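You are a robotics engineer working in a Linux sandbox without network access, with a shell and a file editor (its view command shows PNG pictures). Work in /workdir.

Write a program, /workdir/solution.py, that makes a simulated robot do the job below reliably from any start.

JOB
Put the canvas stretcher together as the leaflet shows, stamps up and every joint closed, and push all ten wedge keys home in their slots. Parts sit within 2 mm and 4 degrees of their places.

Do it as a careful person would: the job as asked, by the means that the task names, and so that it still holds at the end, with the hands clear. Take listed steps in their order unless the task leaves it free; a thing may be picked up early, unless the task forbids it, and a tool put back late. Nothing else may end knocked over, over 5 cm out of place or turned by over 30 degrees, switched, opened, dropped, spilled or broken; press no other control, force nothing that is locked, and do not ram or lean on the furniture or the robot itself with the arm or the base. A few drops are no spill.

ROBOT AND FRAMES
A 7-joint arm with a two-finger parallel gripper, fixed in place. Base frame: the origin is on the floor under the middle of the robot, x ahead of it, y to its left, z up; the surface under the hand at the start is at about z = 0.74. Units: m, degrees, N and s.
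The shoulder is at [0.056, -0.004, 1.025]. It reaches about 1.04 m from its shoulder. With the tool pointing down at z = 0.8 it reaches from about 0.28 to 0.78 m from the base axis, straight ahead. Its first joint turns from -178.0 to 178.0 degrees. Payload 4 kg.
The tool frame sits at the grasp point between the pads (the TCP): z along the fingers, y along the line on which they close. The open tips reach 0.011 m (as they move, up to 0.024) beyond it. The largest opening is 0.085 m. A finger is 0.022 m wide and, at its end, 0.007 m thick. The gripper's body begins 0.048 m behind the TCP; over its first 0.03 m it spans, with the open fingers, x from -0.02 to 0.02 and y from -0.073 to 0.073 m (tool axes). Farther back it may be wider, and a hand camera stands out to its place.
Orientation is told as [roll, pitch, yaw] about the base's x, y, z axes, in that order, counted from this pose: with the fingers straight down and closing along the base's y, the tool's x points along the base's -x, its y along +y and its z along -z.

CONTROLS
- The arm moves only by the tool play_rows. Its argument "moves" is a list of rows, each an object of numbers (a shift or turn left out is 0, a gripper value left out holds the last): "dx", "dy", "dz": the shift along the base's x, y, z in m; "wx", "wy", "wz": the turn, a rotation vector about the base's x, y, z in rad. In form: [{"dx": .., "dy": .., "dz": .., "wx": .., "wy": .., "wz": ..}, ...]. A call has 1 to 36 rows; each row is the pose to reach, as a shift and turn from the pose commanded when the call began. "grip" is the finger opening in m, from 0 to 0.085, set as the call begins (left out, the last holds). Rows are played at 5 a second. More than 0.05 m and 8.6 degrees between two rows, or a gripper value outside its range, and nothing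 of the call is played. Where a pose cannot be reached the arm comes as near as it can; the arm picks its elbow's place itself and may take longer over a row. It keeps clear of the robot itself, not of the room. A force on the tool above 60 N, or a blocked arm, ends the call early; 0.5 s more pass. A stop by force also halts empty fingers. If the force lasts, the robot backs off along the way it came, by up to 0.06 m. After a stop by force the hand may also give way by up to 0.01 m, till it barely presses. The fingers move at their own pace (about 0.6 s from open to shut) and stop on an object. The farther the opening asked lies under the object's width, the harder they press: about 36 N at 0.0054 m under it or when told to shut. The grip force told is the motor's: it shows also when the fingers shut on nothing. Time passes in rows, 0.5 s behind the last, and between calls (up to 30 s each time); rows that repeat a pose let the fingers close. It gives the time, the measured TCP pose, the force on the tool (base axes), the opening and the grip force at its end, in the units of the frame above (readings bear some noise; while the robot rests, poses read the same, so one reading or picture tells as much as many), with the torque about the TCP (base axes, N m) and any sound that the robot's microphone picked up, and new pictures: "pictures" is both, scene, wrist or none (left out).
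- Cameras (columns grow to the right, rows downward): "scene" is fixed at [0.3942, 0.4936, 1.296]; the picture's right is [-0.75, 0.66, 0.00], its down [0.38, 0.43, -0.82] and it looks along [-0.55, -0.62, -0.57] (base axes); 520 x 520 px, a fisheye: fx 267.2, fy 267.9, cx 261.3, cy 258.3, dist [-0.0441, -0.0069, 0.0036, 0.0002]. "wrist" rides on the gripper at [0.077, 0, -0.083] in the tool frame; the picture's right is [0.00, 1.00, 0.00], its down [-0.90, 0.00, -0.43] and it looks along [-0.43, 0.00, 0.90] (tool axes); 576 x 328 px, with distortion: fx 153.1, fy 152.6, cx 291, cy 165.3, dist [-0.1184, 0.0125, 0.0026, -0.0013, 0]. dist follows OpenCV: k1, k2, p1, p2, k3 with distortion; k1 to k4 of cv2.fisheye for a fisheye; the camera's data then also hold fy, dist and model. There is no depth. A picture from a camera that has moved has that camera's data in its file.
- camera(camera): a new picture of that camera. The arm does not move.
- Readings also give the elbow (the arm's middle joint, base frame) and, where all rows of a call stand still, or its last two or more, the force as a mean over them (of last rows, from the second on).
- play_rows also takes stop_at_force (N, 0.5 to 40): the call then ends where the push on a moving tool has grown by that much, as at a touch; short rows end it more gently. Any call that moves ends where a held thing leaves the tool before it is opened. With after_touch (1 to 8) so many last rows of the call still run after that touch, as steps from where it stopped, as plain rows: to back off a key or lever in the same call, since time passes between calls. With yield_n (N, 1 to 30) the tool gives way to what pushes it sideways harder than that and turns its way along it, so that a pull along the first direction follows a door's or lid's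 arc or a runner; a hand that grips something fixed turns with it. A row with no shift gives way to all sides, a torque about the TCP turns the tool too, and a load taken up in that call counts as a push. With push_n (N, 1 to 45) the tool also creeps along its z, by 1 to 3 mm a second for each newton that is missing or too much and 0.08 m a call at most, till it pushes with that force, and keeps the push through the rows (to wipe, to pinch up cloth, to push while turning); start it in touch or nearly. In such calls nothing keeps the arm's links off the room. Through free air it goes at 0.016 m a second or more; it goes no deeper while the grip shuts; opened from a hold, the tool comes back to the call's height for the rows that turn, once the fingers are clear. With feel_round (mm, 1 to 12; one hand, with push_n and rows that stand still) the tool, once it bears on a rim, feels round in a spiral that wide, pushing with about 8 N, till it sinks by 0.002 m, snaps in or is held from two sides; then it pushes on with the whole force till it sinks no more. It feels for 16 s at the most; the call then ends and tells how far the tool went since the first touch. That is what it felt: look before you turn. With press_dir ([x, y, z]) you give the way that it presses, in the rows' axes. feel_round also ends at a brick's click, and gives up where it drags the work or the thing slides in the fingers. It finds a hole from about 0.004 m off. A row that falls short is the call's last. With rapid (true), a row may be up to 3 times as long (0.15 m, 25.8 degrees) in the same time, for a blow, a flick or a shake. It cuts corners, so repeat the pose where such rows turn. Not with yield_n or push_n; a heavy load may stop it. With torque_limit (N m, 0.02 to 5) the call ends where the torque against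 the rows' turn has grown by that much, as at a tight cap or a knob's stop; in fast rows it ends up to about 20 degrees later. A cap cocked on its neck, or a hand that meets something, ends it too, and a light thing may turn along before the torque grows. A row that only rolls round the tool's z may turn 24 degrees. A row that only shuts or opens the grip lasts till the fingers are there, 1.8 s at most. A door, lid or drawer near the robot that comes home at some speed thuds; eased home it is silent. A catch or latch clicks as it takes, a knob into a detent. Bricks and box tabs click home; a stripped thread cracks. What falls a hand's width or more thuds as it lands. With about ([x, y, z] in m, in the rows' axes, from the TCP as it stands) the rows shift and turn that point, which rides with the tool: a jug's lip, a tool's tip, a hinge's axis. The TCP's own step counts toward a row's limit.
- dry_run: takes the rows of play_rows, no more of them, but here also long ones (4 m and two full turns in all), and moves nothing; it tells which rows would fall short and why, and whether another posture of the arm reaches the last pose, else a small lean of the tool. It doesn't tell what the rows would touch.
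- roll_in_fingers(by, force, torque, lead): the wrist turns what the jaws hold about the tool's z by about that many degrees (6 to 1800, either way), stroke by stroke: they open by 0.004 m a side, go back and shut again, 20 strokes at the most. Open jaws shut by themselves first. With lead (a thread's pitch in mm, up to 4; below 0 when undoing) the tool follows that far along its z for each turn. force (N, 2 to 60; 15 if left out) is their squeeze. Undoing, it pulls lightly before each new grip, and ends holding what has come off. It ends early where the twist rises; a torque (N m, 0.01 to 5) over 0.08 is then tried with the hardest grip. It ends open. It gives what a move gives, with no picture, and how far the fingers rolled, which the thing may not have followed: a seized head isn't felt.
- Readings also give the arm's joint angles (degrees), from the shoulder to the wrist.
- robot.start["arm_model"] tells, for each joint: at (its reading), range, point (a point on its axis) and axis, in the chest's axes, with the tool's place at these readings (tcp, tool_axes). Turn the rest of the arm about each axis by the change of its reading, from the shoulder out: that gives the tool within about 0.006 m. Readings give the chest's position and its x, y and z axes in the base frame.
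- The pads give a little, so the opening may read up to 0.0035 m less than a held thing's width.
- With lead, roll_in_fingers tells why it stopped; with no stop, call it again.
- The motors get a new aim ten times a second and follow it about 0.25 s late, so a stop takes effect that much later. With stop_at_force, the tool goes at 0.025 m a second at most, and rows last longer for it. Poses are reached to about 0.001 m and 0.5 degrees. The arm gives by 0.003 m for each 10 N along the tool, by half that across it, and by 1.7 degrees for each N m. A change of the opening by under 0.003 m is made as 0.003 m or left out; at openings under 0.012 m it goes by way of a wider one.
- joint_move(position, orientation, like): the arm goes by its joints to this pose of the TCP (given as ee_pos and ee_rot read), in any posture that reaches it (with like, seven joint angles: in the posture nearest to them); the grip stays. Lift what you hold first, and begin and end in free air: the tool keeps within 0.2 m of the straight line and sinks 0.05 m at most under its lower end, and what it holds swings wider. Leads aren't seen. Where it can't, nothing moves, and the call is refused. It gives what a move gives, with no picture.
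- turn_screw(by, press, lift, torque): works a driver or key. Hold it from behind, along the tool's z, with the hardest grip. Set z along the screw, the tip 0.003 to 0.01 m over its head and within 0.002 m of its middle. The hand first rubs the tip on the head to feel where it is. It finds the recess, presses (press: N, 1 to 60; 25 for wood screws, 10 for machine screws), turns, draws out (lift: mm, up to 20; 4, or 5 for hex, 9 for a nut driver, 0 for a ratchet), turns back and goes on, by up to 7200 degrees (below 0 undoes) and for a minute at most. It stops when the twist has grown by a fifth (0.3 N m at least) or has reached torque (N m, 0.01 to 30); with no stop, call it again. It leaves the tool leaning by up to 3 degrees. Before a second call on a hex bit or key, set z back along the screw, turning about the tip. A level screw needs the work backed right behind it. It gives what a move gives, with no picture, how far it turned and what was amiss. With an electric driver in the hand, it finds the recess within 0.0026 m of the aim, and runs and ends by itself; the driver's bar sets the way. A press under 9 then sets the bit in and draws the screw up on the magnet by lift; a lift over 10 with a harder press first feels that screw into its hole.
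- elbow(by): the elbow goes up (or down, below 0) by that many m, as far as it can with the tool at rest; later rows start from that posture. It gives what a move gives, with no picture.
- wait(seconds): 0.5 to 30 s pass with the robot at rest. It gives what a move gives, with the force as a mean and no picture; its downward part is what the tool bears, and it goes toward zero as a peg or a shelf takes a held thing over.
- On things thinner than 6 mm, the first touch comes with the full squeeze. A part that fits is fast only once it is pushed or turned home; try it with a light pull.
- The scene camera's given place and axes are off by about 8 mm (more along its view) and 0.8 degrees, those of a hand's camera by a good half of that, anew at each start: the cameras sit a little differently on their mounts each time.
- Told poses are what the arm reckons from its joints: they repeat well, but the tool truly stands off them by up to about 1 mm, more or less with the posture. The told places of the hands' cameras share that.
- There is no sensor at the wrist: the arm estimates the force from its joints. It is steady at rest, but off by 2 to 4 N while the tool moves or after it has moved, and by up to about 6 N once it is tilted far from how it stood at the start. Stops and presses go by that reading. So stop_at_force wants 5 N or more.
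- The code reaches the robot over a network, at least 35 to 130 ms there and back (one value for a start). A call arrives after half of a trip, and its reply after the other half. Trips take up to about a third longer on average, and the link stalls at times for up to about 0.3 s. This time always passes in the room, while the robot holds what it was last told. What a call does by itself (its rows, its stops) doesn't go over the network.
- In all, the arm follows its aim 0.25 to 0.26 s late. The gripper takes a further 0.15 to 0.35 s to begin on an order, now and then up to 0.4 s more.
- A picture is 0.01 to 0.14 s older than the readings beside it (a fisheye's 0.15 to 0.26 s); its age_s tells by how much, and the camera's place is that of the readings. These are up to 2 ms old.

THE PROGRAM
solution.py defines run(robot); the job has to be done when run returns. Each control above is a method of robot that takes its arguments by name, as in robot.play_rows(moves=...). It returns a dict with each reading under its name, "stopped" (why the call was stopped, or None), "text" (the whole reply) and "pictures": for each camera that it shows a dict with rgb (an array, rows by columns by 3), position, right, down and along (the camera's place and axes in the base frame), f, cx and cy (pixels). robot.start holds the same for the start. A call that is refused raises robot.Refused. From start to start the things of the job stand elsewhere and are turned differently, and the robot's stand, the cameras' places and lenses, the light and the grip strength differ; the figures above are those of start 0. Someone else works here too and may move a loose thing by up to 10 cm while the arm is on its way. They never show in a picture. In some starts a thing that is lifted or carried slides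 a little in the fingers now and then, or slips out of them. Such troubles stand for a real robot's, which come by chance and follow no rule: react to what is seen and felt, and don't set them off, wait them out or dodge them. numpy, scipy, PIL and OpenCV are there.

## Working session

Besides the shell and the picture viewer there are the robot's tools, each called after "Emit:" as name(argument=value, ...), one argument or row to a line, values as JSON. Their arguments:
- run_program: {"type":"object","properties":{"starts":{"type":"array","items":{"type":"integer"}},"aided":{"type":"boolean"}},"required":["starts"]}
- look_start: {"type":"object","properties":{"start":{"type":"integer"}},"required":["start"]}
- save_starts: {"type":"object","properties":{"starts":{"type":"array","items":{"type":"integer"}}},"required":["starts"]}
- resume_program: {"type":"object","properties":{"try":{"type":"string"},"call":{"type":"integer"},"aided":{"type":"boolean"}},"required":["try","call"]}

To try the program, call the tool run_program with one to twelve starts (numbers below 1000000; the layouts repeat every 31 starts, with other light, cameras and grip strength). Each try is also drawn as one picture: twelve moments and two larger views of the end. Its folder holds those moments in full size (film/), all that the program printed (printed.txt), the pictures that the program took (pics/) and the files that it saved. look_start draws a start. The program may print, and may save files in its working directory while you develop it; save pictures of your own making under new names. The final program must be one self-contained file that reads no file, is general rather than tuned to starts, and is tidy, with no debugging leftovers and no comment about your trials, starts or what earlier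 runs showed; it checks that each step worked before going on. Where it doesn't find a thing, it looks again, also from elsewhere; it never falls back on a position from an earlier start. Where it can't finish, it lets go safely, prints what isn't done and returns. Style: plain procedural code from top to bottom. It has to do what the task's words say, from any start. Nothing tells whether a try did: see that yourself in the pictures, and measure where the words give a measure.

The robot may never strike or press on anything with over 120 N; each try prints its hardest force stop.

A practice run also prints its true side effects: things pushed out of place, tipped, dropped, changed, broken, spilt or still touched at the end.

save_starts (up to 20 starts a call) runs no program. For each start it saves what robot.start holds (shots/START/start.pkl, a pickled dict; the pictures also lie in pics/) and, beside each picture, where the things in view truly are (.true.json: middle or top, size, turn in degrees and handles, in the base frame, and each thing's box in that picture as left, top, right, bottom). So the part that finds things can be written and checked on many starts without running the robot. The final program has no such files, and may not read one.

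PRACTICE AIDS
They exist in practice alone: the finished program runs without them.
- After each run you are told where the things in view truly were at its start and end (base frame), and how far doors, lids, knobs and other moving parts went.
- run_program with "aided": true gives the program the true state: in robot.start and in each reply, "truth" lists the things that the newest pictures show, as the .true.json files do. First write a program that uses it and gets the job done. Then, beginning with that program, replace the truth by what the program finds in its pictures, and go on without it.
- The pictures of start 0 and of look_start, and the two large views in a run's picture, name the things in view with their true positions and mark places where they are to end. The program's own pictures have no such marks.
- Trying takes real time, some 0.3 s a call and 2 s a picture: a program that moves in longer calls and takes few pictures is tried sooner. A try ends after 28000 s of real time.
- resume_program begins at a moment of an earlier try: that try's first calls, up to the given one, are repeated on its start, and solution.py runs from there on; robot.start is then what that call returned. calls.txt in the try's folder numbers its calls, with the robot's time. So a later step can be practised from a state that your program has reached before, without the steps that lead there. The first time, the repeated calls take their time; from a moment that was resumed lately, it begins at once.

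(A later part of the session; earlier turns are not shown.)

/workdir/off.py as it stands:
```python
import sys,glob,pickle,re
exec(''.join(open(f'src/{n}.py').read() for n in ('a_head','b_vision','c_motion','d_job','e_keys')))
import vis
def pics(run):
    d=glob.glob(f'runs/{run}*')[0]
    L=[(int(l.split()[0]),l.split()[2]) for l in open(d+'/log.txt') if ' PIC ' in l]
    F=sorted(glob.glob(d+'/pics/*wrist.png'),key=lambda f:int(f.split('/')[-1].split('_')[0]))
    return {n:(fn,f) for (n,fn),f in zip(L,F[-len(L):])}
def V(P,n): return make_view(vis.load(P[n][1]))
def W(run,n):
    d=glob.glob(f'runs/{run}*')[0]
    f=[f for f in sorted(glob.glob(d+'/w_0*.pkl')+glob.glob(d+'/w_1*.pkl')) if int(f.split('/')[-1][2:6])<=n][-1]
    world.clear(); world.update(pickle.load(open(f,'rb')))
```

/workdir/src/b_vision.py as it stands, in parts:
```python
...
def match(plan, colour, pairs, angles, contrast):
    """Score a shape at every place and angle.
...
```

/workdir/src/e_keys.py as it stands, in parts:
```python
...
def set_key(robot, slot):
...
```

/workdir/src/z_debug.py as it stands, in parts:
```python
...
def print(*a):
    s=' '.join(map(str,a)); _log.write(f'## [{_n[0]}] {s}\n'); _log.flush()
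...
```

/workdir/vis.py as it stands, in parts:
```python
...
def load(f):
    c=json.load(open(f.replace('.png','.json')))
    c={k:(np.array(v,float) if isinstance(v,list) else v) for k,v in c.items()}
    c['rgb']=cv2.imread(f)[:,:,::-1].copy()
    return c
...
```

View /workdir/runs/031_start21/film.png

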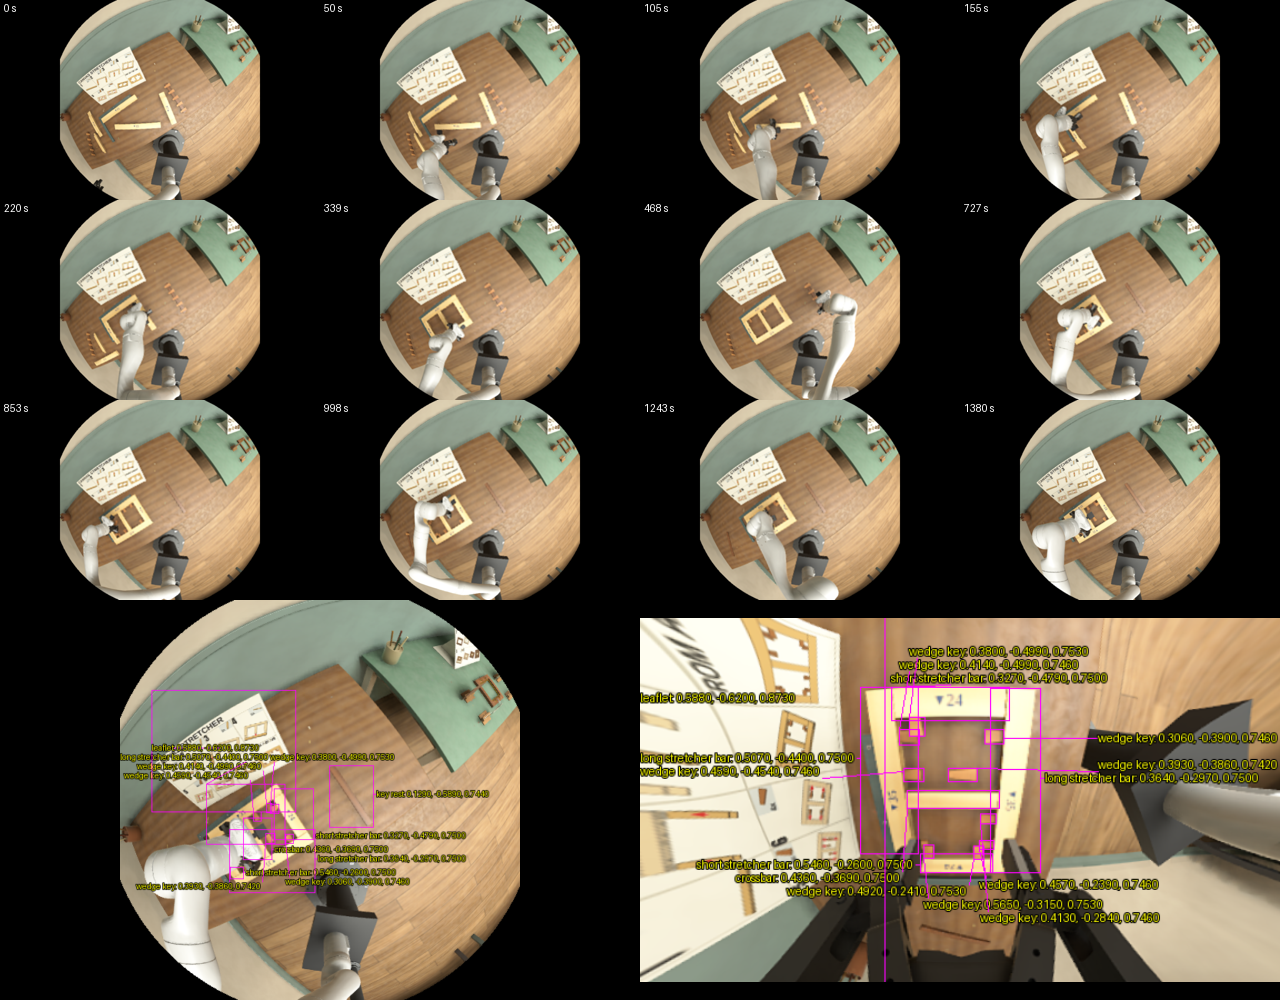

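```bash
cd /workdir && python - <<'E'
import glob,cv2,numpy as np
d='runs/031_start21'
C=[(int(l.split()[0]),l.split()[1]) for l in open(d+'/calls.txt') if 'camera' in l]
F=sorted(glob.glob(d+'/pics/*wrist.png'),key=lambda f:int(f.split('/')[-1].split('_')[0]))[-len(C):]
sel=[(c,f) for c,f in zip(C,F) if c[0]>=700]
print(len(sel),[c[0] for c,f in sel])
def sheet(sel,name):
    ims=[]
    for (n,t),f in sel:
        im=cv2.imread(f)[0:200,171:411]; im=cv2.resize(im,None,fx=1.1,fy=1.1,interpolation=cv2.INTER_CUBIC); cv2.putText(im,str(n),(5,20),0,0.7,(0,255,255),2); ims.append(im)
    while len(ims)%6: ims.append(ims[0]*0)
    cv2.imwrite(name,np.vstack([np.hstack(ims[i:i+6]) for i in range(0,len(ims),6)]))
sheet(sel[:30],'v/w.png'); 
if len(sel)>30: sheet(sel[30:],'v/w2.png')
E
```

```text
37 [701, 703, 709, 712, 723, 737, 739, 741, 744, 747, 750, 752, 754, 756, 758, 760, 762, 764, 766, 768, 776, 785, 794, 800, 802, 804, 810, 812, 814, 820, 822, 838, 852, 866, 880, 894, 908]
```

View /workdir/v/w.png

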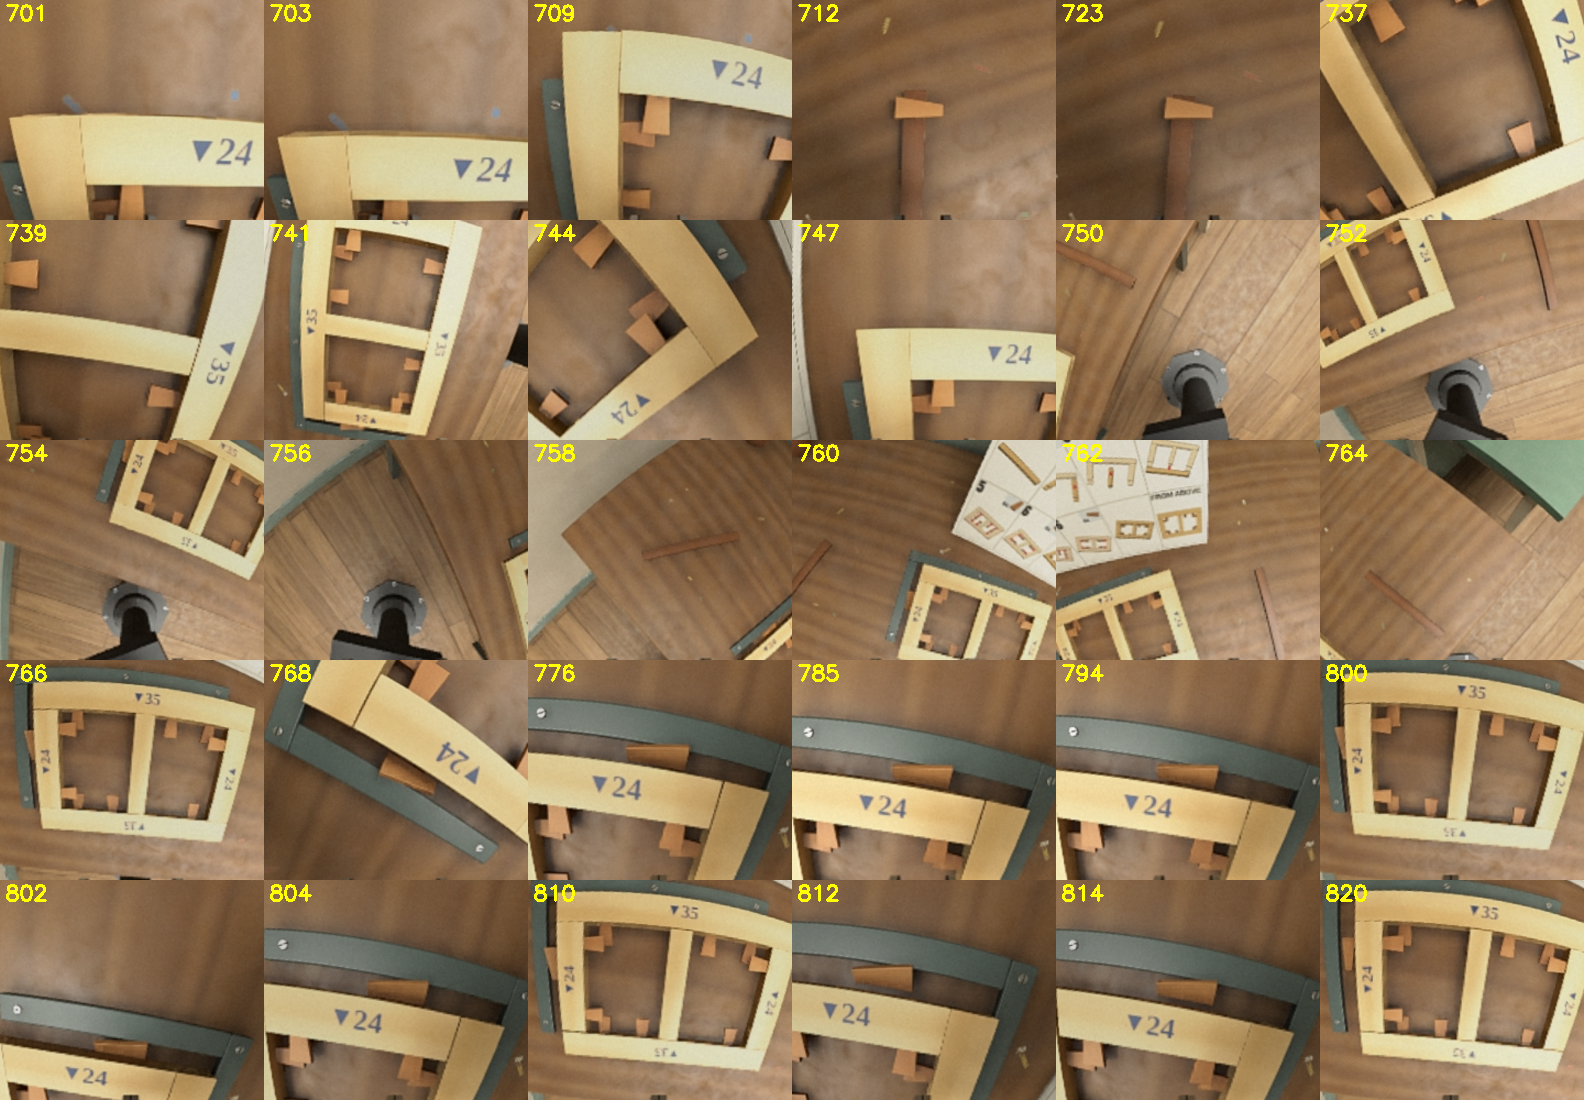

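```bash
cd /workdir && cat src_bak5/[a-f]_*.py src/z_debug.py > solution.py && python -m py_compile solution.py && python - <<'E'
import glob,cv2,numpy as np
d='runs/031_start21'
C=[(int(l.split()[0]),l.split()[1]) for l in open(d+'/calls.txt') if 'camera' in l]
F=sorted(glob.glob(d+'/pics/*wrist.png'),key=lambda f:int(f.split('/')[-1].split('_')[0]))[-len(C):]
D={c[0]:f for c,f in zip(C,F)}
ims=[]
for n in (737,739,741,822,838,908):
    im=cv2.imread(D[n]); cv2.putText(im,str(n),(5,20),0,0.7,(0,255,255),2); ims.append(im)
cv2.imwrite('v/w.png',np.vstack([np.hstack(ims[i:i+3]) for i in (0,3)]))
E
sed -n '722,738p' runs/031_start21/calls.txt | tr '\n' ';'
```

```text
722 1038.7 s play_rows;723 1038.7 s camera;724 1040.7 s play_rows;725 1042.4 s play_rows;726 1043.6 s play_rows;727 1045.5 s play_rows;728 1046.7 s play_rows;729 1049.3 s play_rows;730 1050.5 s play_rows;731 1058.5 s play_rows;732 1059.2 s play_rows;733 1061.0 s play_rows;734 1062.0 s play_rows;735 1062.7 s play_rows;736 1065.5 s play_rows;737 1065.6 s camera;738 1068.2 s play_rows;
```

View /workdir/v/w.png

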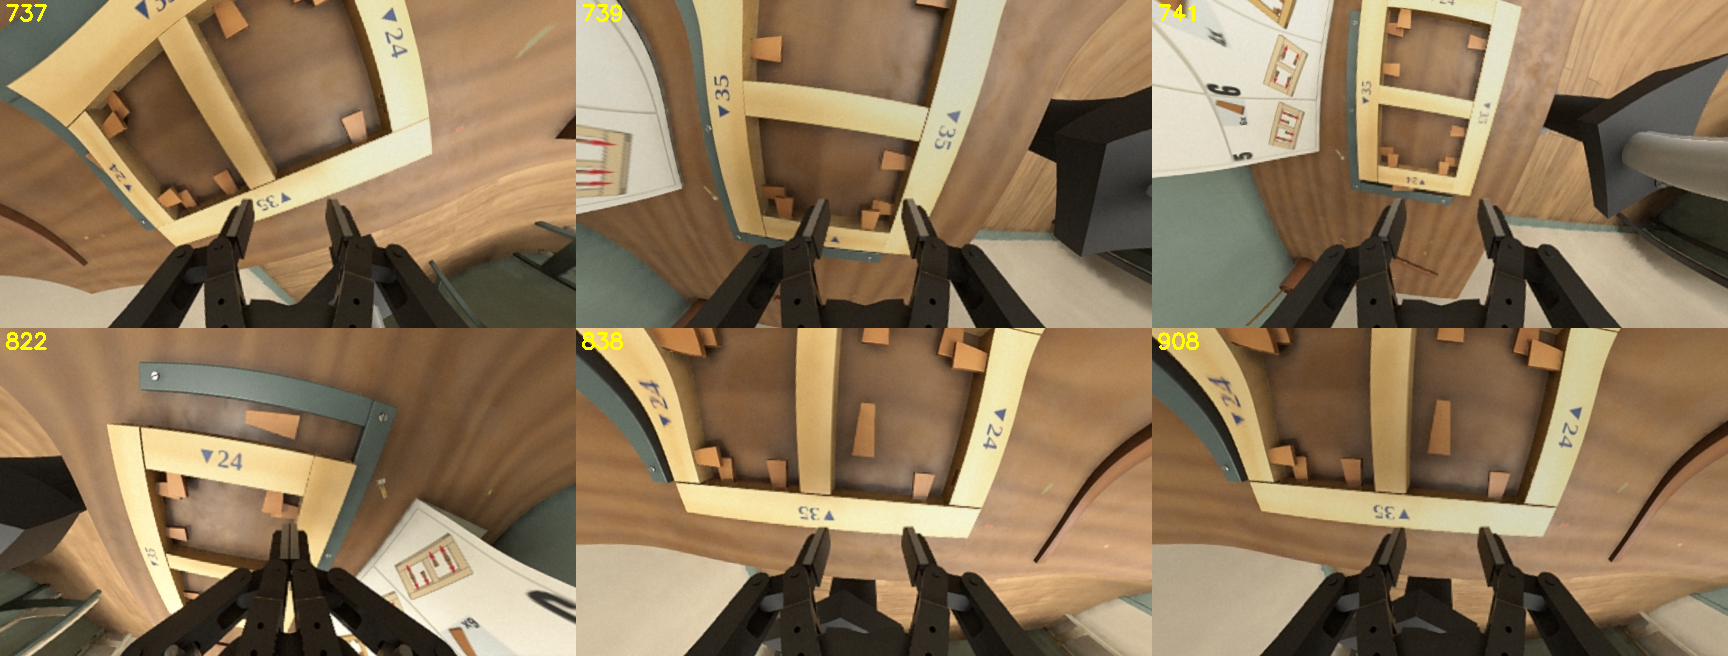

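Emit:
run_program(
  starts=[21],
  aided=true,
)

```text
start 21: the program ran to its end; ended at 1368 s after 898 calls; force stops 0; side effects: none; picture: runs/032_start21/film.png
truly, at the start (base frame, m): short stretcher bar middle [0.74, -0.24, 0.75], turned 136.0 degrees; short stretcher bar middle [0.169, -0.505, 0.75], turned -56.0 degrees; crossbar middle [0.67, -0.082, 0.75], turned -48.0 degrees; long stretcher bar middle [0.362, -0.333, 0.75], turned -163.0 degrees; wedge key middle [0.752, 0.082, 0.751], turned 108.0 degrees; wedge key middle [0.057, -0.514, 0.751], turned -45.0 degrees; wedge key middle [0.768, 0.033, 0.751], turned 108.0 degrees; wedge key middle [0.094, -0.551, 0.751], turned -45.0 degrees; wedge key middle [0.783, -0.017, 0.751], turned 108.0 degrees; wedge key middle [0.131, -0.588, 0.751], turned -45.0 degrees; wedge key middle [0.799, -0.066, 0.751], turned 108.0 degrees; wedge key middle [0.168, -0.624, 0.751], turned -45.0 degrees; wedge key middle [0.815, -0.116, 0.751], turned 108.0 degrees; wedge key middle [0.204, -0.661, 0.751], turned -45.0 degrees; long stretcher bar middle [0.53, -0.417, 0.75], turned -135.0 degrees; key rest middle [0.786, -0.016, 0.744], turned -162.0 degrees
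truly, at the end (base frame, m): short stretcher bar middle [0.566, -0.24, 0.75], turned -45.0 degrees; short stretcher bar middle [0.347, -0.46, 0.75], turned 135.0 degrees; crossbar middle [0.457, -0.35, 0.75], turned -45.0 degrees; long stretcher bar middle [0.386, -0.279, 0.75], turned 45.0 degrees; wedge key middle [0.481, -0.222, 0.746], turned 46.0 degrees; wedge key middle [0.586, -0.327, 0.746], turned -135.0 degrees; wedge key middle [0.513, -0.22, 0.753], turned -45.0 degrees; wedge key middle [0.48, -0.433, 0.746], turned -135.0 degrees; wedge key middle [0.587, -0.294, 0.753], turned -45.0 degrees; wedge key middle [0.435, -0.478, 0.746], turned -135.0 degrees; wedge key middle [0.401, -0.479, 0.753], turned 136.0 degrees; wedge key middle [0.33, -0.373, 0.746], turned 46.0 degrees; wedge key middle [0.601, -0.243, 0.748], turned 135.0 degrees; wedge key middle [0.435, -0.266, 0.746], turned 46.0 degrees; long stretcher bar middle [0.528, -0.421, 0.75], turned -135.0 degrees; leaflet middle [0.588, -0.62, 0.873], turned -143.0 degrees
## [897] not done: a key would not go into the right bar; 5 of 5 bars are joined and 9 of 10 keys are in
```

```bash
cd /workdir && R=runs/032_start21; ls $R | tr '\n' ' '; echo; n=$(grep -n "\] key 8" $R/log.txt | cut -d: -f1); tail -n +$n $R/log.txt | grep "^##" | cut -c4-170 | grep -v "swing\|mm high\|   far \[" | head -90
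```

```text
calls.txt film film.png log.txt pics printed.txt solution.py w_0034_build_frame.pkl w_0057_join_bar.pkl w_0110_join_bar.pkl w_0149_join_bar.pkl w_0187_close_frame.pkl w_0234_tighten.pkl w_0254_set_key.pkl w_0254_set_keys.pkl w_0287_set_key.pkl w_0320_set_key.pkl w_0354_set_key.pkl w_0398_set_key.pkl w_0442_set_key.pkl w_0493_tighten.pkl w_0533_set_key.pkl w_0533_set_keys.pkl w_0580_set_key.pkl w_0637_set_key.pkl w_0694_set_key.pkl w_0795_tighten.pkl w_end.pkl 
[580] key 8
[583]   key at [ 0.7831 -0.0159 -2.8367  0.7487] shape 0.87 edges 1.00 over 0.00 
[583]   hold [ 3.142  0.16  -0.006] 
[588]   the key is not between the fingers
[593]   key at [ 0.7845 -0.0088 -2.8359  0.7487] shape 0.90 edges 1.00 over 0.00 
[593]   hold [1.571 0.4   0.   ] 
[606]   key at [ 0.5297 -0.3064 -1.3248  0.74  ] shape 0.90 edges 1.00 over 0.00 
[606]   hold [ 0.     0.    -0.015] 
[617]   in the hand: 0.6 and -0.1 mm, -0.2 degrees off, edges 0.75
[637]   key -0.4 mm short of home, -0.2 mm aside, 0.6 degrees
[637] key 9
[640]   key at [ 0.8016 -0.0651 -2.8275  0.7487] shape 0.87 edges 1.00 over 0.00 
[640]   hold [ 3.142  0.24  -0.006] 
[645]   the key is not between the fingers
[650]   key at [ 0.8075 -0.079  -2.9834  0.7487] shape 0.86 edges 1.00 over 0.00 
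[650]   hold [1.571 0.64  0.   ] 
[663]   key at [ 0.4102 -0.3984 -1.3221  0.74  ] shape 0.90 edges 1.00 over 0.00 
[663]   hold [ 0.     0.    -0.015] 
[675]   in the hand: -0.6 and -0.3 mm, -0.0 degrees off, edges 0.74
[694]   key -0.3 mm short of home, 0.4 mm aside, 0.7 degrees
[694] key 10
[697]   key at [ 0.8179 -0.1151 -2.8258  0.7487] shape 0.85 edges 1.00 over 0.00 
[697]   hold [ 3.142  0.32  -0.006] 
[703]   the key is not between the fingers
[708]   key at [ 0.8198 -0.1164 -2.8358  0.7487] shape 0.85 edges 1.00 over 0.00 
[708]   hold [1.571 0.64  0.   ] 
[724]   key at [ 0.4025 -0.4901  0.0873  0.76  ] shape 0.60 edges 0.00 over 0.00 upright
[724]   key at [ 0.4785 -0.2378  2.618   0.74  ] shape 0.52 edges 0.00 over 0.00 upright
[729]   key at [ 0.4052 -0.4868  3.0543  0.76  ] shape 0.50 edges 0.00 over 0.00 upright
[731]   key at [ 0.4057 -0.4874  3.0543  0.76  ] shape 0.63 edges 0.00 over 0.00 upright
[731]   tipping the key over
[739]   key at [ 0.406  -0.4889  3.0543  0.76  ] shape 0.52 edges 0.00 over 0.00 upright
[739]   hold [ 0.     0.    -0.015] 
[745]   the key is not between the fingers
[749]   key at [ 0.4067 -0.4874  3.0543  0.76  ] shape 0.59 edges 0.00 over 0.00 upright
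[749]   hold [ 0.     0.    -0.015] 
[754]   the key is not between the fingers
[758]   key at [ 0.4061 -0.4879  3.0543  0.76  ] shape 0.58 edges 0.00 over 0.00 upright
[758]   hold None 
[760]   drawing the key into the open
[789]   key at [ 0.5974 -0.2489  2.5307  0.74  ] shape 0.79 edges 0.00 over 0.00 upright
[789]   hold None 
[791]   drawing the key into the open
[817] frame: the worst bar is 0.3 mm from its place
[819]   key at [ 0.6012 -0.2444  2.3562  0.74  ] shape 0.71 edges 0.00 over 0.00 upright
[821]   key at [ 0.5991 -0.2416  2.3562  0.74  ] shape 0.77 edges 0.00 over 0.00 upright
[821]   hold None 
[823]   drawing the key into the open
[829]   key at [ 0.5956 -0.2444  2.2689  0.76  ] shape 0.67 edges 0.00 over 0.00 upright
[831]   key at [ 0.6013 -0.2442  2.3562  0.74  ] shape 0.61 edges 0.00 over 0.00 upright
[831]   hold None 
[833]   drawing the key into the open
[839]   key at [ 0.5949 -0.2442  2.2689  0.76  ] shape 0.68 edges 0.00 over 0.00 upright
[841]   key at [ 0.6013 -0.2448  2.3562  0.74  ] shape 0.58 edges 0.00 over 0.00 upright
[841]   hold None 
[843]   drawing the key into the open
[849]   key at [ 0.5956 -0.2455  2.2689  0.76  ] shape 0.68 edges 0.00 over 0.00 upright
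[851]   key at [ 0.6021 -0.2446  2.3562  0.74  ] shape 0.60 edges 0.00 over 0.00 upright
[851]   hold None 
[853]   drawing the key into the open
[859]   key at [ 0.5971 -0.2461  2.2689  0.76  ] shape 0.68 edges 0.00 over 0.00 upright
[861]   key at [ 0.6022 -0.2451  2.3562  0.74  ] shape 0.64 edges 0.00 over 0.00 upright
[861]   hold None 
[863]   drawing the key into the open
[869]   key at [ 0.5972 -0.2479  2.3562  0.76  ] shape 0.68 edges 0.00 over 0.00 upright
[871]   key at [ 0.6022 -0.2451  2.3562  0.74  ] shape 0.68 edges 0.00 over 0.00 upright
[871]   hold None 
[873]   drawing the key into the open
[879]   key at [ 0.5979 -0.2472  2.2689  0.76  ] shape 0.70 edges 0.00 over 0.00 upright
[881]   key at [ 0.6023 -0.2455  2.3562  0.74  ] shape 0.65 edges 0.00 over 0.00 upright
[881]   hold None 
[883]   drawing the key into the open
[889]   key at [ 0.5988 -0.2483  2.2689  0.76  ] shape 0.70 edges 0.00 over 0.00 upright
[891]   key at [ 0.6019 -0.245   2.3562  0.74  ] shape 0.65 edges 0.00 over 0.00 upright
[891]   hold None 
[893]   drawing the key into the open
[897] not done: a key would not go into the right bar; 5 of 5 bars are joined and 9 of 10 keys are in
```

```bash
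cd /workdir && R=runs/032_start21; python - <<'E'
import re
L=open('/workdir/runs/032_start21/log.txt').read().split('\n')
prev=None
for i,l in enumerate(L):
    m=re.match(r'(\d+) ',l)
    if m and (583<int(m[1])<590 or 640<int(m[1])<658 or 697<int(m[1])<725):
        t=L[i+1] if L[i+1].startswith('   T') else ''
        ks=[k for k in re.findall(r'w\[[^\]]*\][-\d]+/\S+',t) if not re.search(r'0\.746\]|0\.753\]-?(4[3-7]|13[3-7])/[01]$',k)]
        ls=re.findall(r'l\[[^\]]*\][-\d]+',t)
        print(re.sub(r'<set_key.*? d=',' d=',l)[:175].replace(', ',','),' '.join(ks[-2:]).replace(', ',','),' '.join(ls[:1]).replace(', ',',') if int(m[1])>712 else '')
E
cat cmp.py | head -12
```

```text
584 839.5 travel<grasp_key d=[31.7,-85.1,-39.1] [0.7838,-0.0148,0.8051] [-0.2,9.4,-162.6] F[-0.7,-0.5,-0.4] op0.0316 [0,63,8,44,-12,63,25]   w[0.799,-0.066,0.751]108/0 w[0.815,-0.116,0.751]108/0 
585 840.5 shift<move<grasp_key d=[1.9,-0.2,-17.1] [0.7859,-0.0155,0.7887] [-0.1,9.3,-162.6] F[0.2,-1.9,-0.6] op0.0316 [0,65,8,44,-12,62,25]   w[0.799,-0.066,0.751]108/0 w[0.815,-0.116,0.751]108/0 
586 842.1 shift<feel<grasp_key d=[3.9,1.8,-27.0] [0.7881,-0.0144,0.7736] [-0.1,9.3,-162.6] F[1.2,-0.9,0.6] op0.0316 [0,66,8,44,-12,61,25] stopped in row 4: the f w[0.801,-0.066,0.751]107/0 w[0.816,-0.116,0.751]107/0 
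587 842.9 shift<grasp_key d=[0.0,0.0,1.5] [0.7878,-0.0148,0.7744] [-0.1,9.3,-162.6] F[0.8,-1.2,-0.5] op0.0316 [0,66,8,44,-12,61,25]   w[0.801,-0.066,0.751]107/0 w[0.816,-0.116,0.751]107/0 
588 849.0 grip<grasp_key d=[0.0,0.0,0.0] [0.7888,-0.0151,0.7788] [0.0,9.6,-162.6] F[0.0,-0.8,4.2] op0.0 [0,66,8,44,-12,61,25]   w[0.802,-0.066,0.751]108/0 w[0.817,-0.115,0.751]108/0 
589 851.4 grip<let_go<grasp_key d=[0.0,0.0,0.0] [0.7886,-0.0151,0.779] [0.0,9.5,-162.6] F[-0.2,-0.9,-0.6] op0.032 [0,66,8,44,-12,61,25]   w[0.802,-0.066,0.751]108/0 w[0.817,-0.115,0.751]108/0 
641 925.3 travel<grasp_key d=[35.5,-96.4,-24.9] [0.7988,-0.0653,0.8052] [-0.4,14.0,-161.9] F[-0.5,-0.4,0.8] op0.0316 [-11,64,-11,45,4,58,24]   w[0.802,-0.066,0.751]108/0 w[0.817,-0.115,0.751]108/0 
642 926.3 shift<move<grasp_key d=[4.6,0.8,-16.7] [0.8036,-0.0644,0.7885] [0.4,13.5,-162.2] F[-0.3,-1.2,-1.2] op0.0316 [-10,66,-10,43,4,57,22]   w[0.802,-0.066,0.751]108/0 w[0.817,-0.115,0.751]108/0 
643 927.9 shift<feel<grasp_key d=[5.9,1.9,-26.3] [0.8076,-0.0636,0.7741] [0.4,13.5,-162.3] F[0.8,-1.8,1.6] op0.0316 [-10,68,-10,42,4,57,23] stopped in row 4: the w[0.802,-0.066,0.751]108/0 w[0.818,-0.115,0.751]108/0 
644 928.6 shift<grasp_key d=[0.0,0.0,1.5] [0.8074,-0.0636,0.7754] [0.4,13.5,-162.2] F[0.4,-1.6,0.6] op0.0316 [-10,68,-10,42,4,57,23]   w[0.802,-0.066,0.751]108/0 w[0.818,-0.115,0.751]108/0 
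645 930.4 grip<grasp_key d=[0.0,0.0,0.0] [0.8085,-0.0641,0.7793] [0.6,13.7,-162.2] F[0.6,-0.8,4.0] op0.0 [-10,67,-10,42,4,57,22]   w[0.806,-0.07,0.751]99/0 w[0.818,-0.115,0.751]108/0 
646 932.1 grip<let_go<grasp_key d=[0.0,0.0,0.0] [0.8081,-0.0625,0.7786] [0.2,13.9,-162.3] F[0.5,-0.4,3.7] op0.032 [-10,67,-10,43,4,56,23]   w[0.809,-0.078,0.751]99/0 w[0.818,-0.115,0.751]108/0 
647 933.1 shift<let_go<grasp_key d=[-7.1,-2.2,30.0] [0.7998,-0.0662,0.8051] [0.0,13.8,-162.4] F[-0.4,-1.4,-0.5] op0.032 [-11,64,-10,44,4,58,23]   w[0.808,-0.08,0.751]99/0 w[0.818,-0.115,0.751]108/0 
648 934.0 shift<rise<let_go<grasp_key d=[0.0,0.0,9.9] [0.8002,-0.0658,0.815] [0.0,13.8,-162.3] F[-0.2,-1.4,-1.4] op0.032 [-11,64,-10,44,4,59,23]   w[0.808,-0.08,0.751]99/0 w[0.818,-0.115,0.751]108/0 
649 937.1 travel<look_at<see_key d=[-35.1,83.7,29.4] [0.765,0.0181,0.8446] [0.1,8.5,113.6] F[0.5,-0.7,-0.3] op0.032 [8,64,13,35,-4,77,-68]   w[0.808,-0.08,0.751]99/0 w[0.818,-0.115,0.751]108/0 
650 PIC picture<look_at<see_key<set_key<g w[0.808,-0.08,0.751]99/0 w[0.818,-0.115,0.751]108/0 
651 939.7 travel<grasp_key d=[37.1,-63.3,-39.6] [0.8026,-0.0456,0.8058] [0.0,36.5,99.1] F[0.2,-0.8,-2.6] op0.058 [14,80,30,18,6,83,-90]   w[0.808,-0.08,0.751]99/0 w[0.818,-0.115,0.751]108/0 
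652 940.9 shift<move<grasp_key d=[2.4,-17.4,-25.1] [0.8043,-0.0631,0.7797] [0.2,37.0,99.2] F[0.6,0.2,-0.9] op0.058 [13,82,30,19,7,80,-91]   w[0.808,-0.08,0.751]99/0 w[0.818,-0.115,0.751]108/0 
653 942.1 shift<feel<grasp_key d=[2.3,-10.5,-13.3] [0.807,-0.0733,0.7666] [0.1,37.0,99.1] F[0.3,-0.7,-1.5] op0.058 [12,83,30,18,7,79,-91]   w[0.808,-0.08,0.751]99/0 w[0.818,-0.115,0.751]108/0 
654 943.9 grip<grasp_key d=[0.0,0.0,0.0] [0.8069,-0.0732,0.7664] [0.1,37.0,99.2] F[0.3,-0.7,-1.2] op0.048 [12,83,30,18,7,79,-91]   w[0.808,-0.08,0.752]99/1 w[0.818,-0.115,0.751]108/0 
655 945.0 shift<grasp_key d=[0.0,0.0,30.6] [0.807,-0.0729,0.7985] [0.1,36.9,99.2] F[0.9,-1.4,-1.9] op0.048 [12,81,30,18,7,81,-89]   w[0.808,-0.079,0.784]99/1 w[0.818,-0.115,0.751]108/0 
656 951.0 travel<carry_key<lay_key d=[-403.6,-327.6,0.0] [0.4027,-0.4012,0.7973] [0.1,36.6,-164.8] F[-2.0,-1.7,-0.3] op0.048 [-51,50,29,101,106,-63,-39]   w[0.59,-0.29,0.753]-44/2 w[0.818,-0.115,0.751]108/0 
657 953.3 shift<feel<lay_key d=[0.7,0.7,-41.9] [0.4034,-0.4004,0.7636] [0.1,36.6,-164.9] F[-3.3,-2.5,1.3] op0.048 [-52,53,28,101,102,-61,-35] stopped in row 6: t w[0.59,-0.29,0.753]-44/2 w[0.409,-0.399,0.749]-165/1 
698 1011.5 travel<grasp_key d=[20.9,-60.5,-15.2] [0.7806,-0.0274,0.8269] [-0.4,17.3,85.4] F[0.6,-1.5,-1.2] op0.0316 [6,80,54,3,143,-99,84]   w[0.59,-0.29,0.753]-44/2 w[0.818,-0.115,0.751]108/0 
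699 1012.6 travel<grasp_key d=[12.7,-36.8,-9.3] [0.7795,-0.028,0.8263] [-0.7,17.3,83.4] F[0.9,-1.5,-0.3] op0.0316 [6,81,54,1,142,-100,81]   w[0.59,-0.29,0.753]-44/2 w[0.818,-0.115,0.751]108/0 
700 1017.2 shift<move<grasp_key d=[39.2,-86.8,-37.4] [0.8086,-0.0912,0.8] [-0.2,18.3,166.6] F[-1.1,-0.8,0.1] op0.0316 [-3,61,5,52,175,-47,174]   w[0.59,-0.29,0.753]-44/2 w[0.818,-0.115,0.751]108/0 
701 1019.5 shift<feel<grasp_key d=[18.3,-20.9,-37.4] [0.8231,-0.1042,0.7797] [-0.1,18.4,166.1] F[-0.2,-1.0,0.0] op0.0316 [-4,65,6,47,175,-48,175] stopped in row  w[0.59,-0.29,0.753]-44/2 w[0.82,-0.117,0.751]107/0 
702 1020.2 shift<grasp_key d=[0.0,0.0,1.5] [0.8229,-0.1039,0.7802] [-0.2,18.4,166.1] F[0.4,-0.9,-1.3] op0.0316 [-4,65,6,47,175,-48,175]   w[0.59,-0.29,0.753]-44/2 w[0.82,-0.117,0.751]107/0 
703 1022.0 grip<grasp_key d=[0.0,0.0,0.0] [0.8229,-0.1039,0.7803] [-0.2,18.4,166.1] F[0.4,-0.9,-1.2] op0.0 [-4,65,6,47,175,-48,175]   w[0.59,-0.29,0.753]-44/2 w[0.82,-0.117,0.751]107/0 
704 1024.0 grip<let_go<grasp_key d=[0.0,0.0,0.0] [0.8229,-0.1039,0.7803] [-0.2,18.4,166.1] F[0.4,-0.9,-1.3] op0.032 [-4,65,6,47,175,-48,175]   w[0.59,-0.29,0.753]-44/2 w[0.82,-0.117,0.751]107/0 
705 1024.9 shift<let_go<grasp_key d=[-9.7,2.3,30.0] [0.8132,-0.101,0.8107] [-0.2,18.5,166.1] F[0.0,-1.2,-1.5] op0.032 [-4,61,6,50,174,-49,175]   w[0.59,-0.29,0.753]-44/2 w[0.82,-0.117,0.751]107/0 
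706 1025.7 shift<rise<let_go<grasp_key d=[0.0,0.0,4.3] [0.8132,-0.1012,0.8155] [-0.2,18.4,166.1] F[-0.8,-1.6,-1.0] op0.032 [-4,61,6,50,174,-50,175]   w[0.59,-0.29,0.753]-44/2 w[0.82,-0.117,0.751]107/0 
707 1028.0 travel<look_at<see_key d=[-36.6,79.6,14.4] [0.7763,-0.0222,0.8287] [0.2,17.3,113.7] F[1.1,-1.1,-0.4] op0.032 [17,67,44,41,154,-71,120]   w[0.59,-0.29,0.753]-44/2 w[0.82,-0.117,0.751]107/0 
708 PIC picture<look_at<see_key<set_key<g w[0.59,-0.29,0.753]-44/2 w[0.82,-0.117,0.751]107/0 
709 1029.8 travel<grasp_key d=[33.2,-61.6,-23.7] [0.8103,-0.0828,0.8053] [0.0,36.6,107.7] F[-0.4,-0.7,-1.3] op0.058 [21,79,62,37,153,-67,109]   w[0.59,-0.29,0.753]-44/2 w[0.82,-0.117,0.751]107/0 
710 1030.8 shift<move<grasp_key d=[4.7,-18.2,-24.6] [0.8148,-0.1016,0.7803] [0.0,36.6,107.7] F[0.0,-0.7,-0.8] op0.058 [19,81,61,36,153,-65,109]   w[0.59,-0.29,0.753]-44/2 w[0.82,-0.117,0.751]107/0 
711 1032.0 shift<feel<grasp_key d=[3.4,-9.5,-13.9] [0.8179,-0.1111,0.7666] [-0.1,36.6,107.7] F[-0.1,-0.2,-1.4] op0.058 [18,82,61,35,152,-64,108]   w[0.59,-0.29,0.753]-44/2 w[0.82,-0.117,0.751]107/0 
712 1033.8 grip<grasp_key d=[0.0,0.0,0.0] [0.8179,-0.111,0.7666] [-0.1,36.6,107.7] F[-0.1,-0.3,-1.4] op0.048 [18,82,61,35,152,-64,108]   w[0.59,-0.29,0.753]-44/2 w[0.82,-0.117,0.752]107/0 
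713 1034.9 shift<grasp_key d=[0.0,0.0,30.4] [0.8178,-0.1108,0.7976] [0.0,36.5,107.7] F[0.3,-0.8,-1.8] op0.048 [18,80,62,34,153,-66,110]   w[0.59,-0.29,0.753]-44/2 w[0.819,-0.116,0.783]107/0 l[0.531,-0.417,0.75]-135
714 1037.6 travel<carry_key<lay_key d=[-271.5,-162.0,0.0] [0.7477,-0.1263,0.7974] [-0.5,36.7,74.9] F[1.9,-1.6,-2.4] op0.048 [5,87,67,2,148,-102,76]   w[0.59,-0.29,0.753]-44/2 w[0.746,-0.132,0.782]75/0 l[0.531,-0.417,0.75]-135
715 1038.7 travel<carry_key<lay_key d=[-157.2,-113.6,0.0] [0.7419,-0.1297,0.7975] [-0.7,36.7,72.7] F[2.1,-1.5,-2.8] op0.048 [5,87,68,2,146,-103,74]   w[0.59,-0.29,0.753]-44/2 w[0.74,-0.135,0.782]73/0 l[0.39,-0.276,0.75]45
716 1046.9 shift<feel<lay_key d=[-352.7,-256.7,-42.1] [0.5968,-0.2355,0.7814] [-0.5,36.7,72.7] F[2.9,-0.5,-2.3] op0.048 [24,76,70,75,145,-60,104] stopped in row  w[0.573,-0.303,0.753]-44/2 w[0.595,-0.241,0.766]73/0 l[0.373,-0.291,0.75]46
717 1047.7 shift<lay_key d=[0.0,0.0,0.8] [0.5968,-0.2354,0.7804] [-0.5,36.7,72.7] F[2.1,-0.3,-2.2] op0.048 [24,76,70,75,145,-60,104]   w[0.39,-0.491,0.753]136/2 w[0.595,-0.241,0.765]73/0 l[0.373,-0.291,0.75]46
718 1049.5 grip<let_go<lay_key d=[0.0,0.0,0.0] [0.5972,-0.2346,0.7808] [-0.8,36.6,72.5] F[3.0,-1.0,-2.3] op0.058 [24,76,70,75,145,-60,104]   w[0.573,-0.303,0.753]-44/2 w[0.39,-0.491,0.753]136/2 l[0.373,-0.291,0.75]46
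719 1050.4 shift<let_go<lay_key d=[6.2,21.4,30.0] [0.604,-0.2139,0.8107] [-0.9,36.6,72.5] F[1.0,-1.0,-1.5] op0.058 [26,74,71,73,146,-64,103]   w[0.573,-0.303,0.753]-44/2 w[0.39,-0.491,0.753]136/2 l[0.373,-0.291,0.75]46
720 1051.2 shift<rise<let_go<lay_key d=[0.0,0.0,4.3] [0.6031,-0.2138,0.8149] [-0.9,36.6,72.5] F[1.3,-1.3,-2.1] op0.058 [26,73,71,74,147,-64,103]   w[0.573,-0.303,0.753]-44/2 w[0.39,-0.491,0.753]136/2 l[0.373,-0.291,0.75]46
721 1054.2 travel<look_at<see_key d=[-237.9,-99.8,2.1] [0.3652,-0.3139,0.818] [0.1,-0.3,111.0] F[0.6,-0.2,-0.1] op0.058 [-30,35,22,106,160,-41,175]   w[0.573,-0.303,0.753]-44/2 w[0.39,-0.491,0.753]136/2 l[0.373,-0.291,0.75]46
722 PIC picture<look_at<see_key<set_key<g w[0.573,-0.303,0.753]-44/2 w[0.39,-0.491,0.753]136/2 l[0.373,-0.291,0.75]46
723 1056.0 travel<look_at<see_key d=[-0.0,0.3,139.0] [0.365,-0.3131,0.9564] [0.0,-0.1,110.9] F[0.9,-1.0,-1.0] op0.058 [-26,23,27,96,168,-63,168]   w[0.573,-0.303,0.753]-44/2 w[0.39,-0.491,0.753]136/2 l[0.373,-0.291,0.75]46
724 PIC picture<look_at<see_key<set_key<g w[0.573,-0.303,0.753]-44/2 w[0.39,-0.491,0.753]136/2 l[0.373,-0.291,0.75]46
from off import *
ims=[]
for a in sys.argv[1:]:
    run,n=a.split(':'); P=pics(run); n=min(k for k in P if k>=int(n))
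    im=cv2.imread(P[n][1])[0:200,120:460]; im=cv2.resize(im,None,fx=2.2,fy=2.2,interpolation=cv2.INTER_CUBIC); cv2.putText(im,f'{run}:{n}',(5,20),0,0.7,(0,255,255),2); ims.append(im)
while len(ims)%2: ims.append(ims[0]*0)
cv2.imwrite('v/w.png',np.vstack([np.hstack(ims[i:i+2]) for i in range(0,len(ims),2)]))
```

```bash
cd /workdir && python - <<'E'
import re,glob,numpy as np,collections
pat=re.compile(r'(\d+) \S+ (\S+) d=\[(.*?)\] \[(.*?)\] \[(.*?)\] F\[.*?\] op(\S+) \[(.*?)\] ?(.*)')
for d in sorted(glob.glob('runs/02[2-9]*')+glob.glob('runs/03*')):
    try: L=open(d+'/log.txt').read().split('\n')
    except: continue
    prev=None; short=[]; flips=[]; n=0; j5=[]; 
    for l in L:
        m=pat.match(l)
        if not m: continue
        n+=1
        dd=np.array(eval(m[3]))/1000; p=np.array(eval(m[4])); j=eval(m[7])
        if prev is not None and not m[8].startswith('stop') and not m[2].startswith('straighten') and 'draw_clear' not in m[2]:
            e=np.linalg.norm(prev+dd-p)
            if e>0.008: short.append(f"{m[1]}:{'<'.join(m[2].split('<')[:2])}:{1000*e:.0f}")
        if j[5]<0 or abs(j[4])>85: flips.append((int(m[1]),j[4],j[5],m[2].split('<')[1][:7]))
        prev=p
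    if short or flips: print(d[5:],n,short[:6],len(flips),flips[:2],[f for f in flips if f[3]=='look_at'][:3])
E
```

```text
023_start11 766 ['847:shift<drag_key:12', '857:shift<drag_key:14', '867:shift<drag_key:15', '877:shift<drag_key:11', '887:shift<drag_key:15', '897:shift<drag_key:13'] 0 [] []
024_start6 1008 ['112:shift<drag_key:17', '124:shift<drag_key:11', '136:shift<drag_key:12', '148:shift<drag_key:14', '243:shift<drag_key:13', '370:shift<drag_key:9'] 7 [(253, 19, -1, 'grasp_k'), (254, 19, -3, 'move')] []
025_start9 747 ['135:shift<drag_key:10', '145:shift<drag_key:10', '208:shift<drag_key:22', '322:shift<drag_key:8', '323:shift<rise:9'] 6 [(277, -71, -4, 'grasp_k'), (278, -68, -8, 'move')] []
027_start10 394 ['384:travel<carry_bar:81', '385:travel<carry_bar:31', '386:travel<carry_bar:12'] 5 [(384, 93, 95, 'carry_b'), (385, 93, 94, 'carry_b')] []
029_start41 626 ['197:travel<carry_bar:65', '198:travel<carry_bar:65', '199:shift<move:124', '236:travel<carry_bar:65', '237:travel<carry_bar:66', '238:shift<move:125'] 7 [(200, -58, -14, 'feel'), (201, -65, -6, 'move')] []
032_start21 734 ['698:travel<grasp_key:57', '699:travel<grasp_key:40', '700:shift<move:28', '714:travel<carry_key:249', '715:travel<carry_key:187', '732:travel<push:10'] 95 [(656, 106, -63, 'carry_k'), (657, 102, -61, 'feel')] [(662, 121, -67, 'look_at'), (693, 155, -57, 'look_at'), (696, 152, -74, 'look_at')]
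```

```bash
cd /workdir && grep -v "^   T" runs/029_start41/log.txt | awk '/^19[3-9] |^20[0-6] |^## \[(19[3-9]|20[0-6])\]/' | cut -c1-190; echo; grep -v "^   T" runs/027_start10/log.txt | awk '/^38[2-9] |^## \[38[2-9]\]/' | cut -c1-190; python - <<'E'
import pickle
s=pickle.load(open('/workdir/shots/0/start.pkl','rb'))
print([j['range'] for j in s['arm_model']['joints']] if 'joints' in s['arm_model'] else s['arm_model'])
E
```

```text
193 299.0 shift<move<grasp_bar<bring d=[-8.5, -0.8, -14.9] [0.458, -0.2727, 0.7895] [0.3, 27.5, 5.6] F[-1.5, 0.0, -0.5] op0.0509 [-4, 62, 45, 72, -21, 78, -128]  
194 300.6 shift<feel<grasp_bar<bring d=[-11.7, -0.5, -22.5] [0.4457, -0.2729, 0.7668] [0.3, 27.5, 5.6] F[-0.5, 1.9, 0.3] op0.0509 [-4, 63, 44, 75, -22, 74, -127]  
195 302.4 grip<grasp_bar<bring<close_frame d=[0.0, 0.0, 0.0] [0.4457, -0.273, 0.7668] [0.3, 27.6, 5.6] F[-0.3, 1.7, -0.1] op0.0399 [-4, 64, 44, 75, -22, 74, -127]  
196 303.5 shift<carry_bar<bring<close_frame d=[0.0, 0.0, 40.0] [0.4457, -0.2728, 0.8069] [0.3, 27.5, 5.6] F[-2.7, 1.0, -2.9] op0.0399 [-4, 60, 45, 75, -20, 78, -127]  
197 308.8 travel<carry_bar<bring<close_frame d=[-168.9, 157.8, 0.1] [0.3242, -0.1597, 0.8069] [0.1, 27.6, 99.2] F[-0.7, -2.4, -1.3] op0.0399 [30, 35, 48, 145, 15, 0, -86]  
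198 309.9 travel<carry_bar<bring<close_frame d=[-9.5, 64.2, 0.0] [0.3257, -0.1595, 0.8074] [0.6, 27.3, 100.3] F[-1.5, -2.7, -1.9] op0.0399 [29, 35, 48, 144, 16, 0, -85]  
199 310.9 shift<move<carry_bar<bring d=[-58.4, 108.7, -16.4] [0.327, -0.1587, 0.8077] [0.5, 27.2, 101.2] F[-1.5, -2.5, -1.5] op0.0399 [29, 35, 48, 144, 16, 0, -85]  
200 315.7 shift<feel<carry_bar<bring d=[-0.0, -0.0, -34.0] [0.3409, -0.1551, 0.7871] [-1.9, 27.3, 101.1] F[-1.8, -3.4, -0.4] op0.0399 [13, 34, 23, 145, -58, -14, -14] stopped in row 5: the f
## [200]   the bar cannot be laid down there
201 316.5 shift<move<carry_bar<bring d=[0.0, 0.0, 19.9] [0.3417, -0.1554, 0.8067] [-1.9, 27.1, 101.1] F[-1.6, -0.3, -3.1] op0.0399 [23, 32, 37, 144, -65, -6, -4]  
202 321.6 travel<carry_bar<bring<close_frame d=[104.6, -117.8, 0.3] [0.4454, -0.273, 0.8068] [-0.4, 27.5, 5.4] F[-2.8, 0.3, -0.7] op0.0399 [6, 77, 81, 75, -49, 93, -106]  
203 324.2 shift<feel<carry_bar<bring d=[-0.0, -0.0, -50.0] [0.4455, -0.2729, 0.7668] [-0.4, 27.5, 5.4] F[-2.1, -0.2, 1.5] op0.0399 [5, 80, 79, 76, -51, 89, -107] stopped in row 7: the force 
204 325.9 grip<let_go<carry_bar<bring d=[0.0, 0.0, 0.0] [0.4455, -0.2729, 0.7668] [-0.4, 27.5, 5.4] F[-1.9, -0.2, 1.7] op0.0509 [5, 80, 79, 76, -51, 89, -107]  
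205 326.9 shift<let_go<carry_bar<bring d=[15.5, 1.7, 30.0] [0.4612, -0.2715, 0.7966] [-0.5, 27.5, 5.4] F[-0.6, 0.8, -0.4] op0.0509 [5, 77, 80, 72, -49, 93, -109]  
206 327.7 shift<rise<let_go<carry_bar d=[0.0, 0.0, 18.4] [0.4608, -0.2716, 0.8158] [-0.4, 27.4, 5.4] F[-0.9, 0.5, -1.3] op0.0509 [5, 76, 80, 72, -47, 94, -109]  

382 603.8 grip<grasp_bar<bring d=[0.0, 0.0, 0.0] [0.4374, -0.3117, 0.7667] [0.4, 27.2, 22.8] F[-0.1, 0.5, 2.3] op0.04 [3, 71, 65, 80, -37, 72, -97]  
383 605.0 shift<carry_bar<bring d=[0.0, 0.0, 40.0] [0.438, -0.3114, 0.8076] [0.4, 27.1, 22.8] F[-1.1, 2.3, -0.7] op0.04 [3, 67, 67, 79, -34, 75, -97]  
384 614.6 travel<carry_bar<bring d=[-164.3, 182.5, -0.4] [0.3225, -0.1937, 0.8073] [0.5, 27.2, 108.3] F[-1.0, -0.8, 1.4] op0.04 [-62, 69, -85, 144, 93, 95, -152]  
385 615.6 travel<carry_bar<bring d=[-7.5, 29.9, -0.1] [0.3233, -0.1941, 0.8076] [0.5, 27.0, 109.5] F[-0.6, -0.4, 1.2] op0.04 [-63, 69, -86, 144, 93, 94, -151]  
386 616.9 travel<carry_bar<bring d=[-0.4, 12.9, -0.0] [0.3245, -0.1926, 0.8083] [0.5, 27.0, 110.5] F[0.2, -0.9, 2.4] op0.0504 [-63, 69, -86, 145, 93, 94, -150]  
## [386] BARDROP long [ 0.3245 -0.1926  0.8083]
387 618.3 travel<carry_bar<bring d=[0.0, 0.0, 20.0] [0.3246, -0.1928, 0.8282] [0.5, 27.0, 110.5] F[0.1, -0.5, 1.7] op0.0504 [-65, 65, -89, 144, 89, 93, -148]  
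388 620.3 grip<travel d=[0.0, 0.0, 0.0] [0.3246, -0.1927, 0.8282] [0.5, 27.0, 110.5] F[0.2, -0.6, 1.7] op0.0 [-65, 65, -89, 144, 89, 93, -148]  
## [388]   the bar has slipped out
389 621.1 shift<rise<carry_bar d=[0.0, 0.0, 21.8] [0.3248, -0.193, 0.8501] [0.5, 27.0, 110.5] F[-0.2, -0.2, 1.6] op0.0 [-67, 62, -93, 142, 85, 92, -144]  
{'at': [-43.03, 20.34, 2.67, 82.97, -1.02, 76.72, -134.28], 'range': [[-175.0, 175.0], [-126.0, 126.0], [-175.0, 175.0], [2.0, 145.0], [-175.0, 175.0], [-117.0, 117.0], [-175.0, 175.0]], 'point': [[0.06, 0.0, -0.1284], [0.0563, -0.0039, 0.0], [0.1054, -0.0585, 0.1973], [0.1635, -0.1039, 0.3944], [0.3095, -0.2448, 0.3464], [0.3816, -0.3185, 0.322], [0.3818, -0.3182, 0.1546]], 'axis': [[0.0, 0.0, 1.0], [0.6824, 0.731, 0.0], [-0.2541, 0.2372, -0.9376], [0.7136, 0.7004, -0.0162], [-0.679, 0.6972, 0.2299], [0.7166, 0.6975, 0.0012], [-0.0007, -0.001, 1.0]], 'slides': [False, False, False, False, False, False, False], 'tcp': [0.3819, -0.3181, 0.0125], 'tool_axes': [[-1.0, 0.0009, -0.0007], [0.0009, 1.0, 0.001], [0.0007, 0.001, -1.0]]}
```

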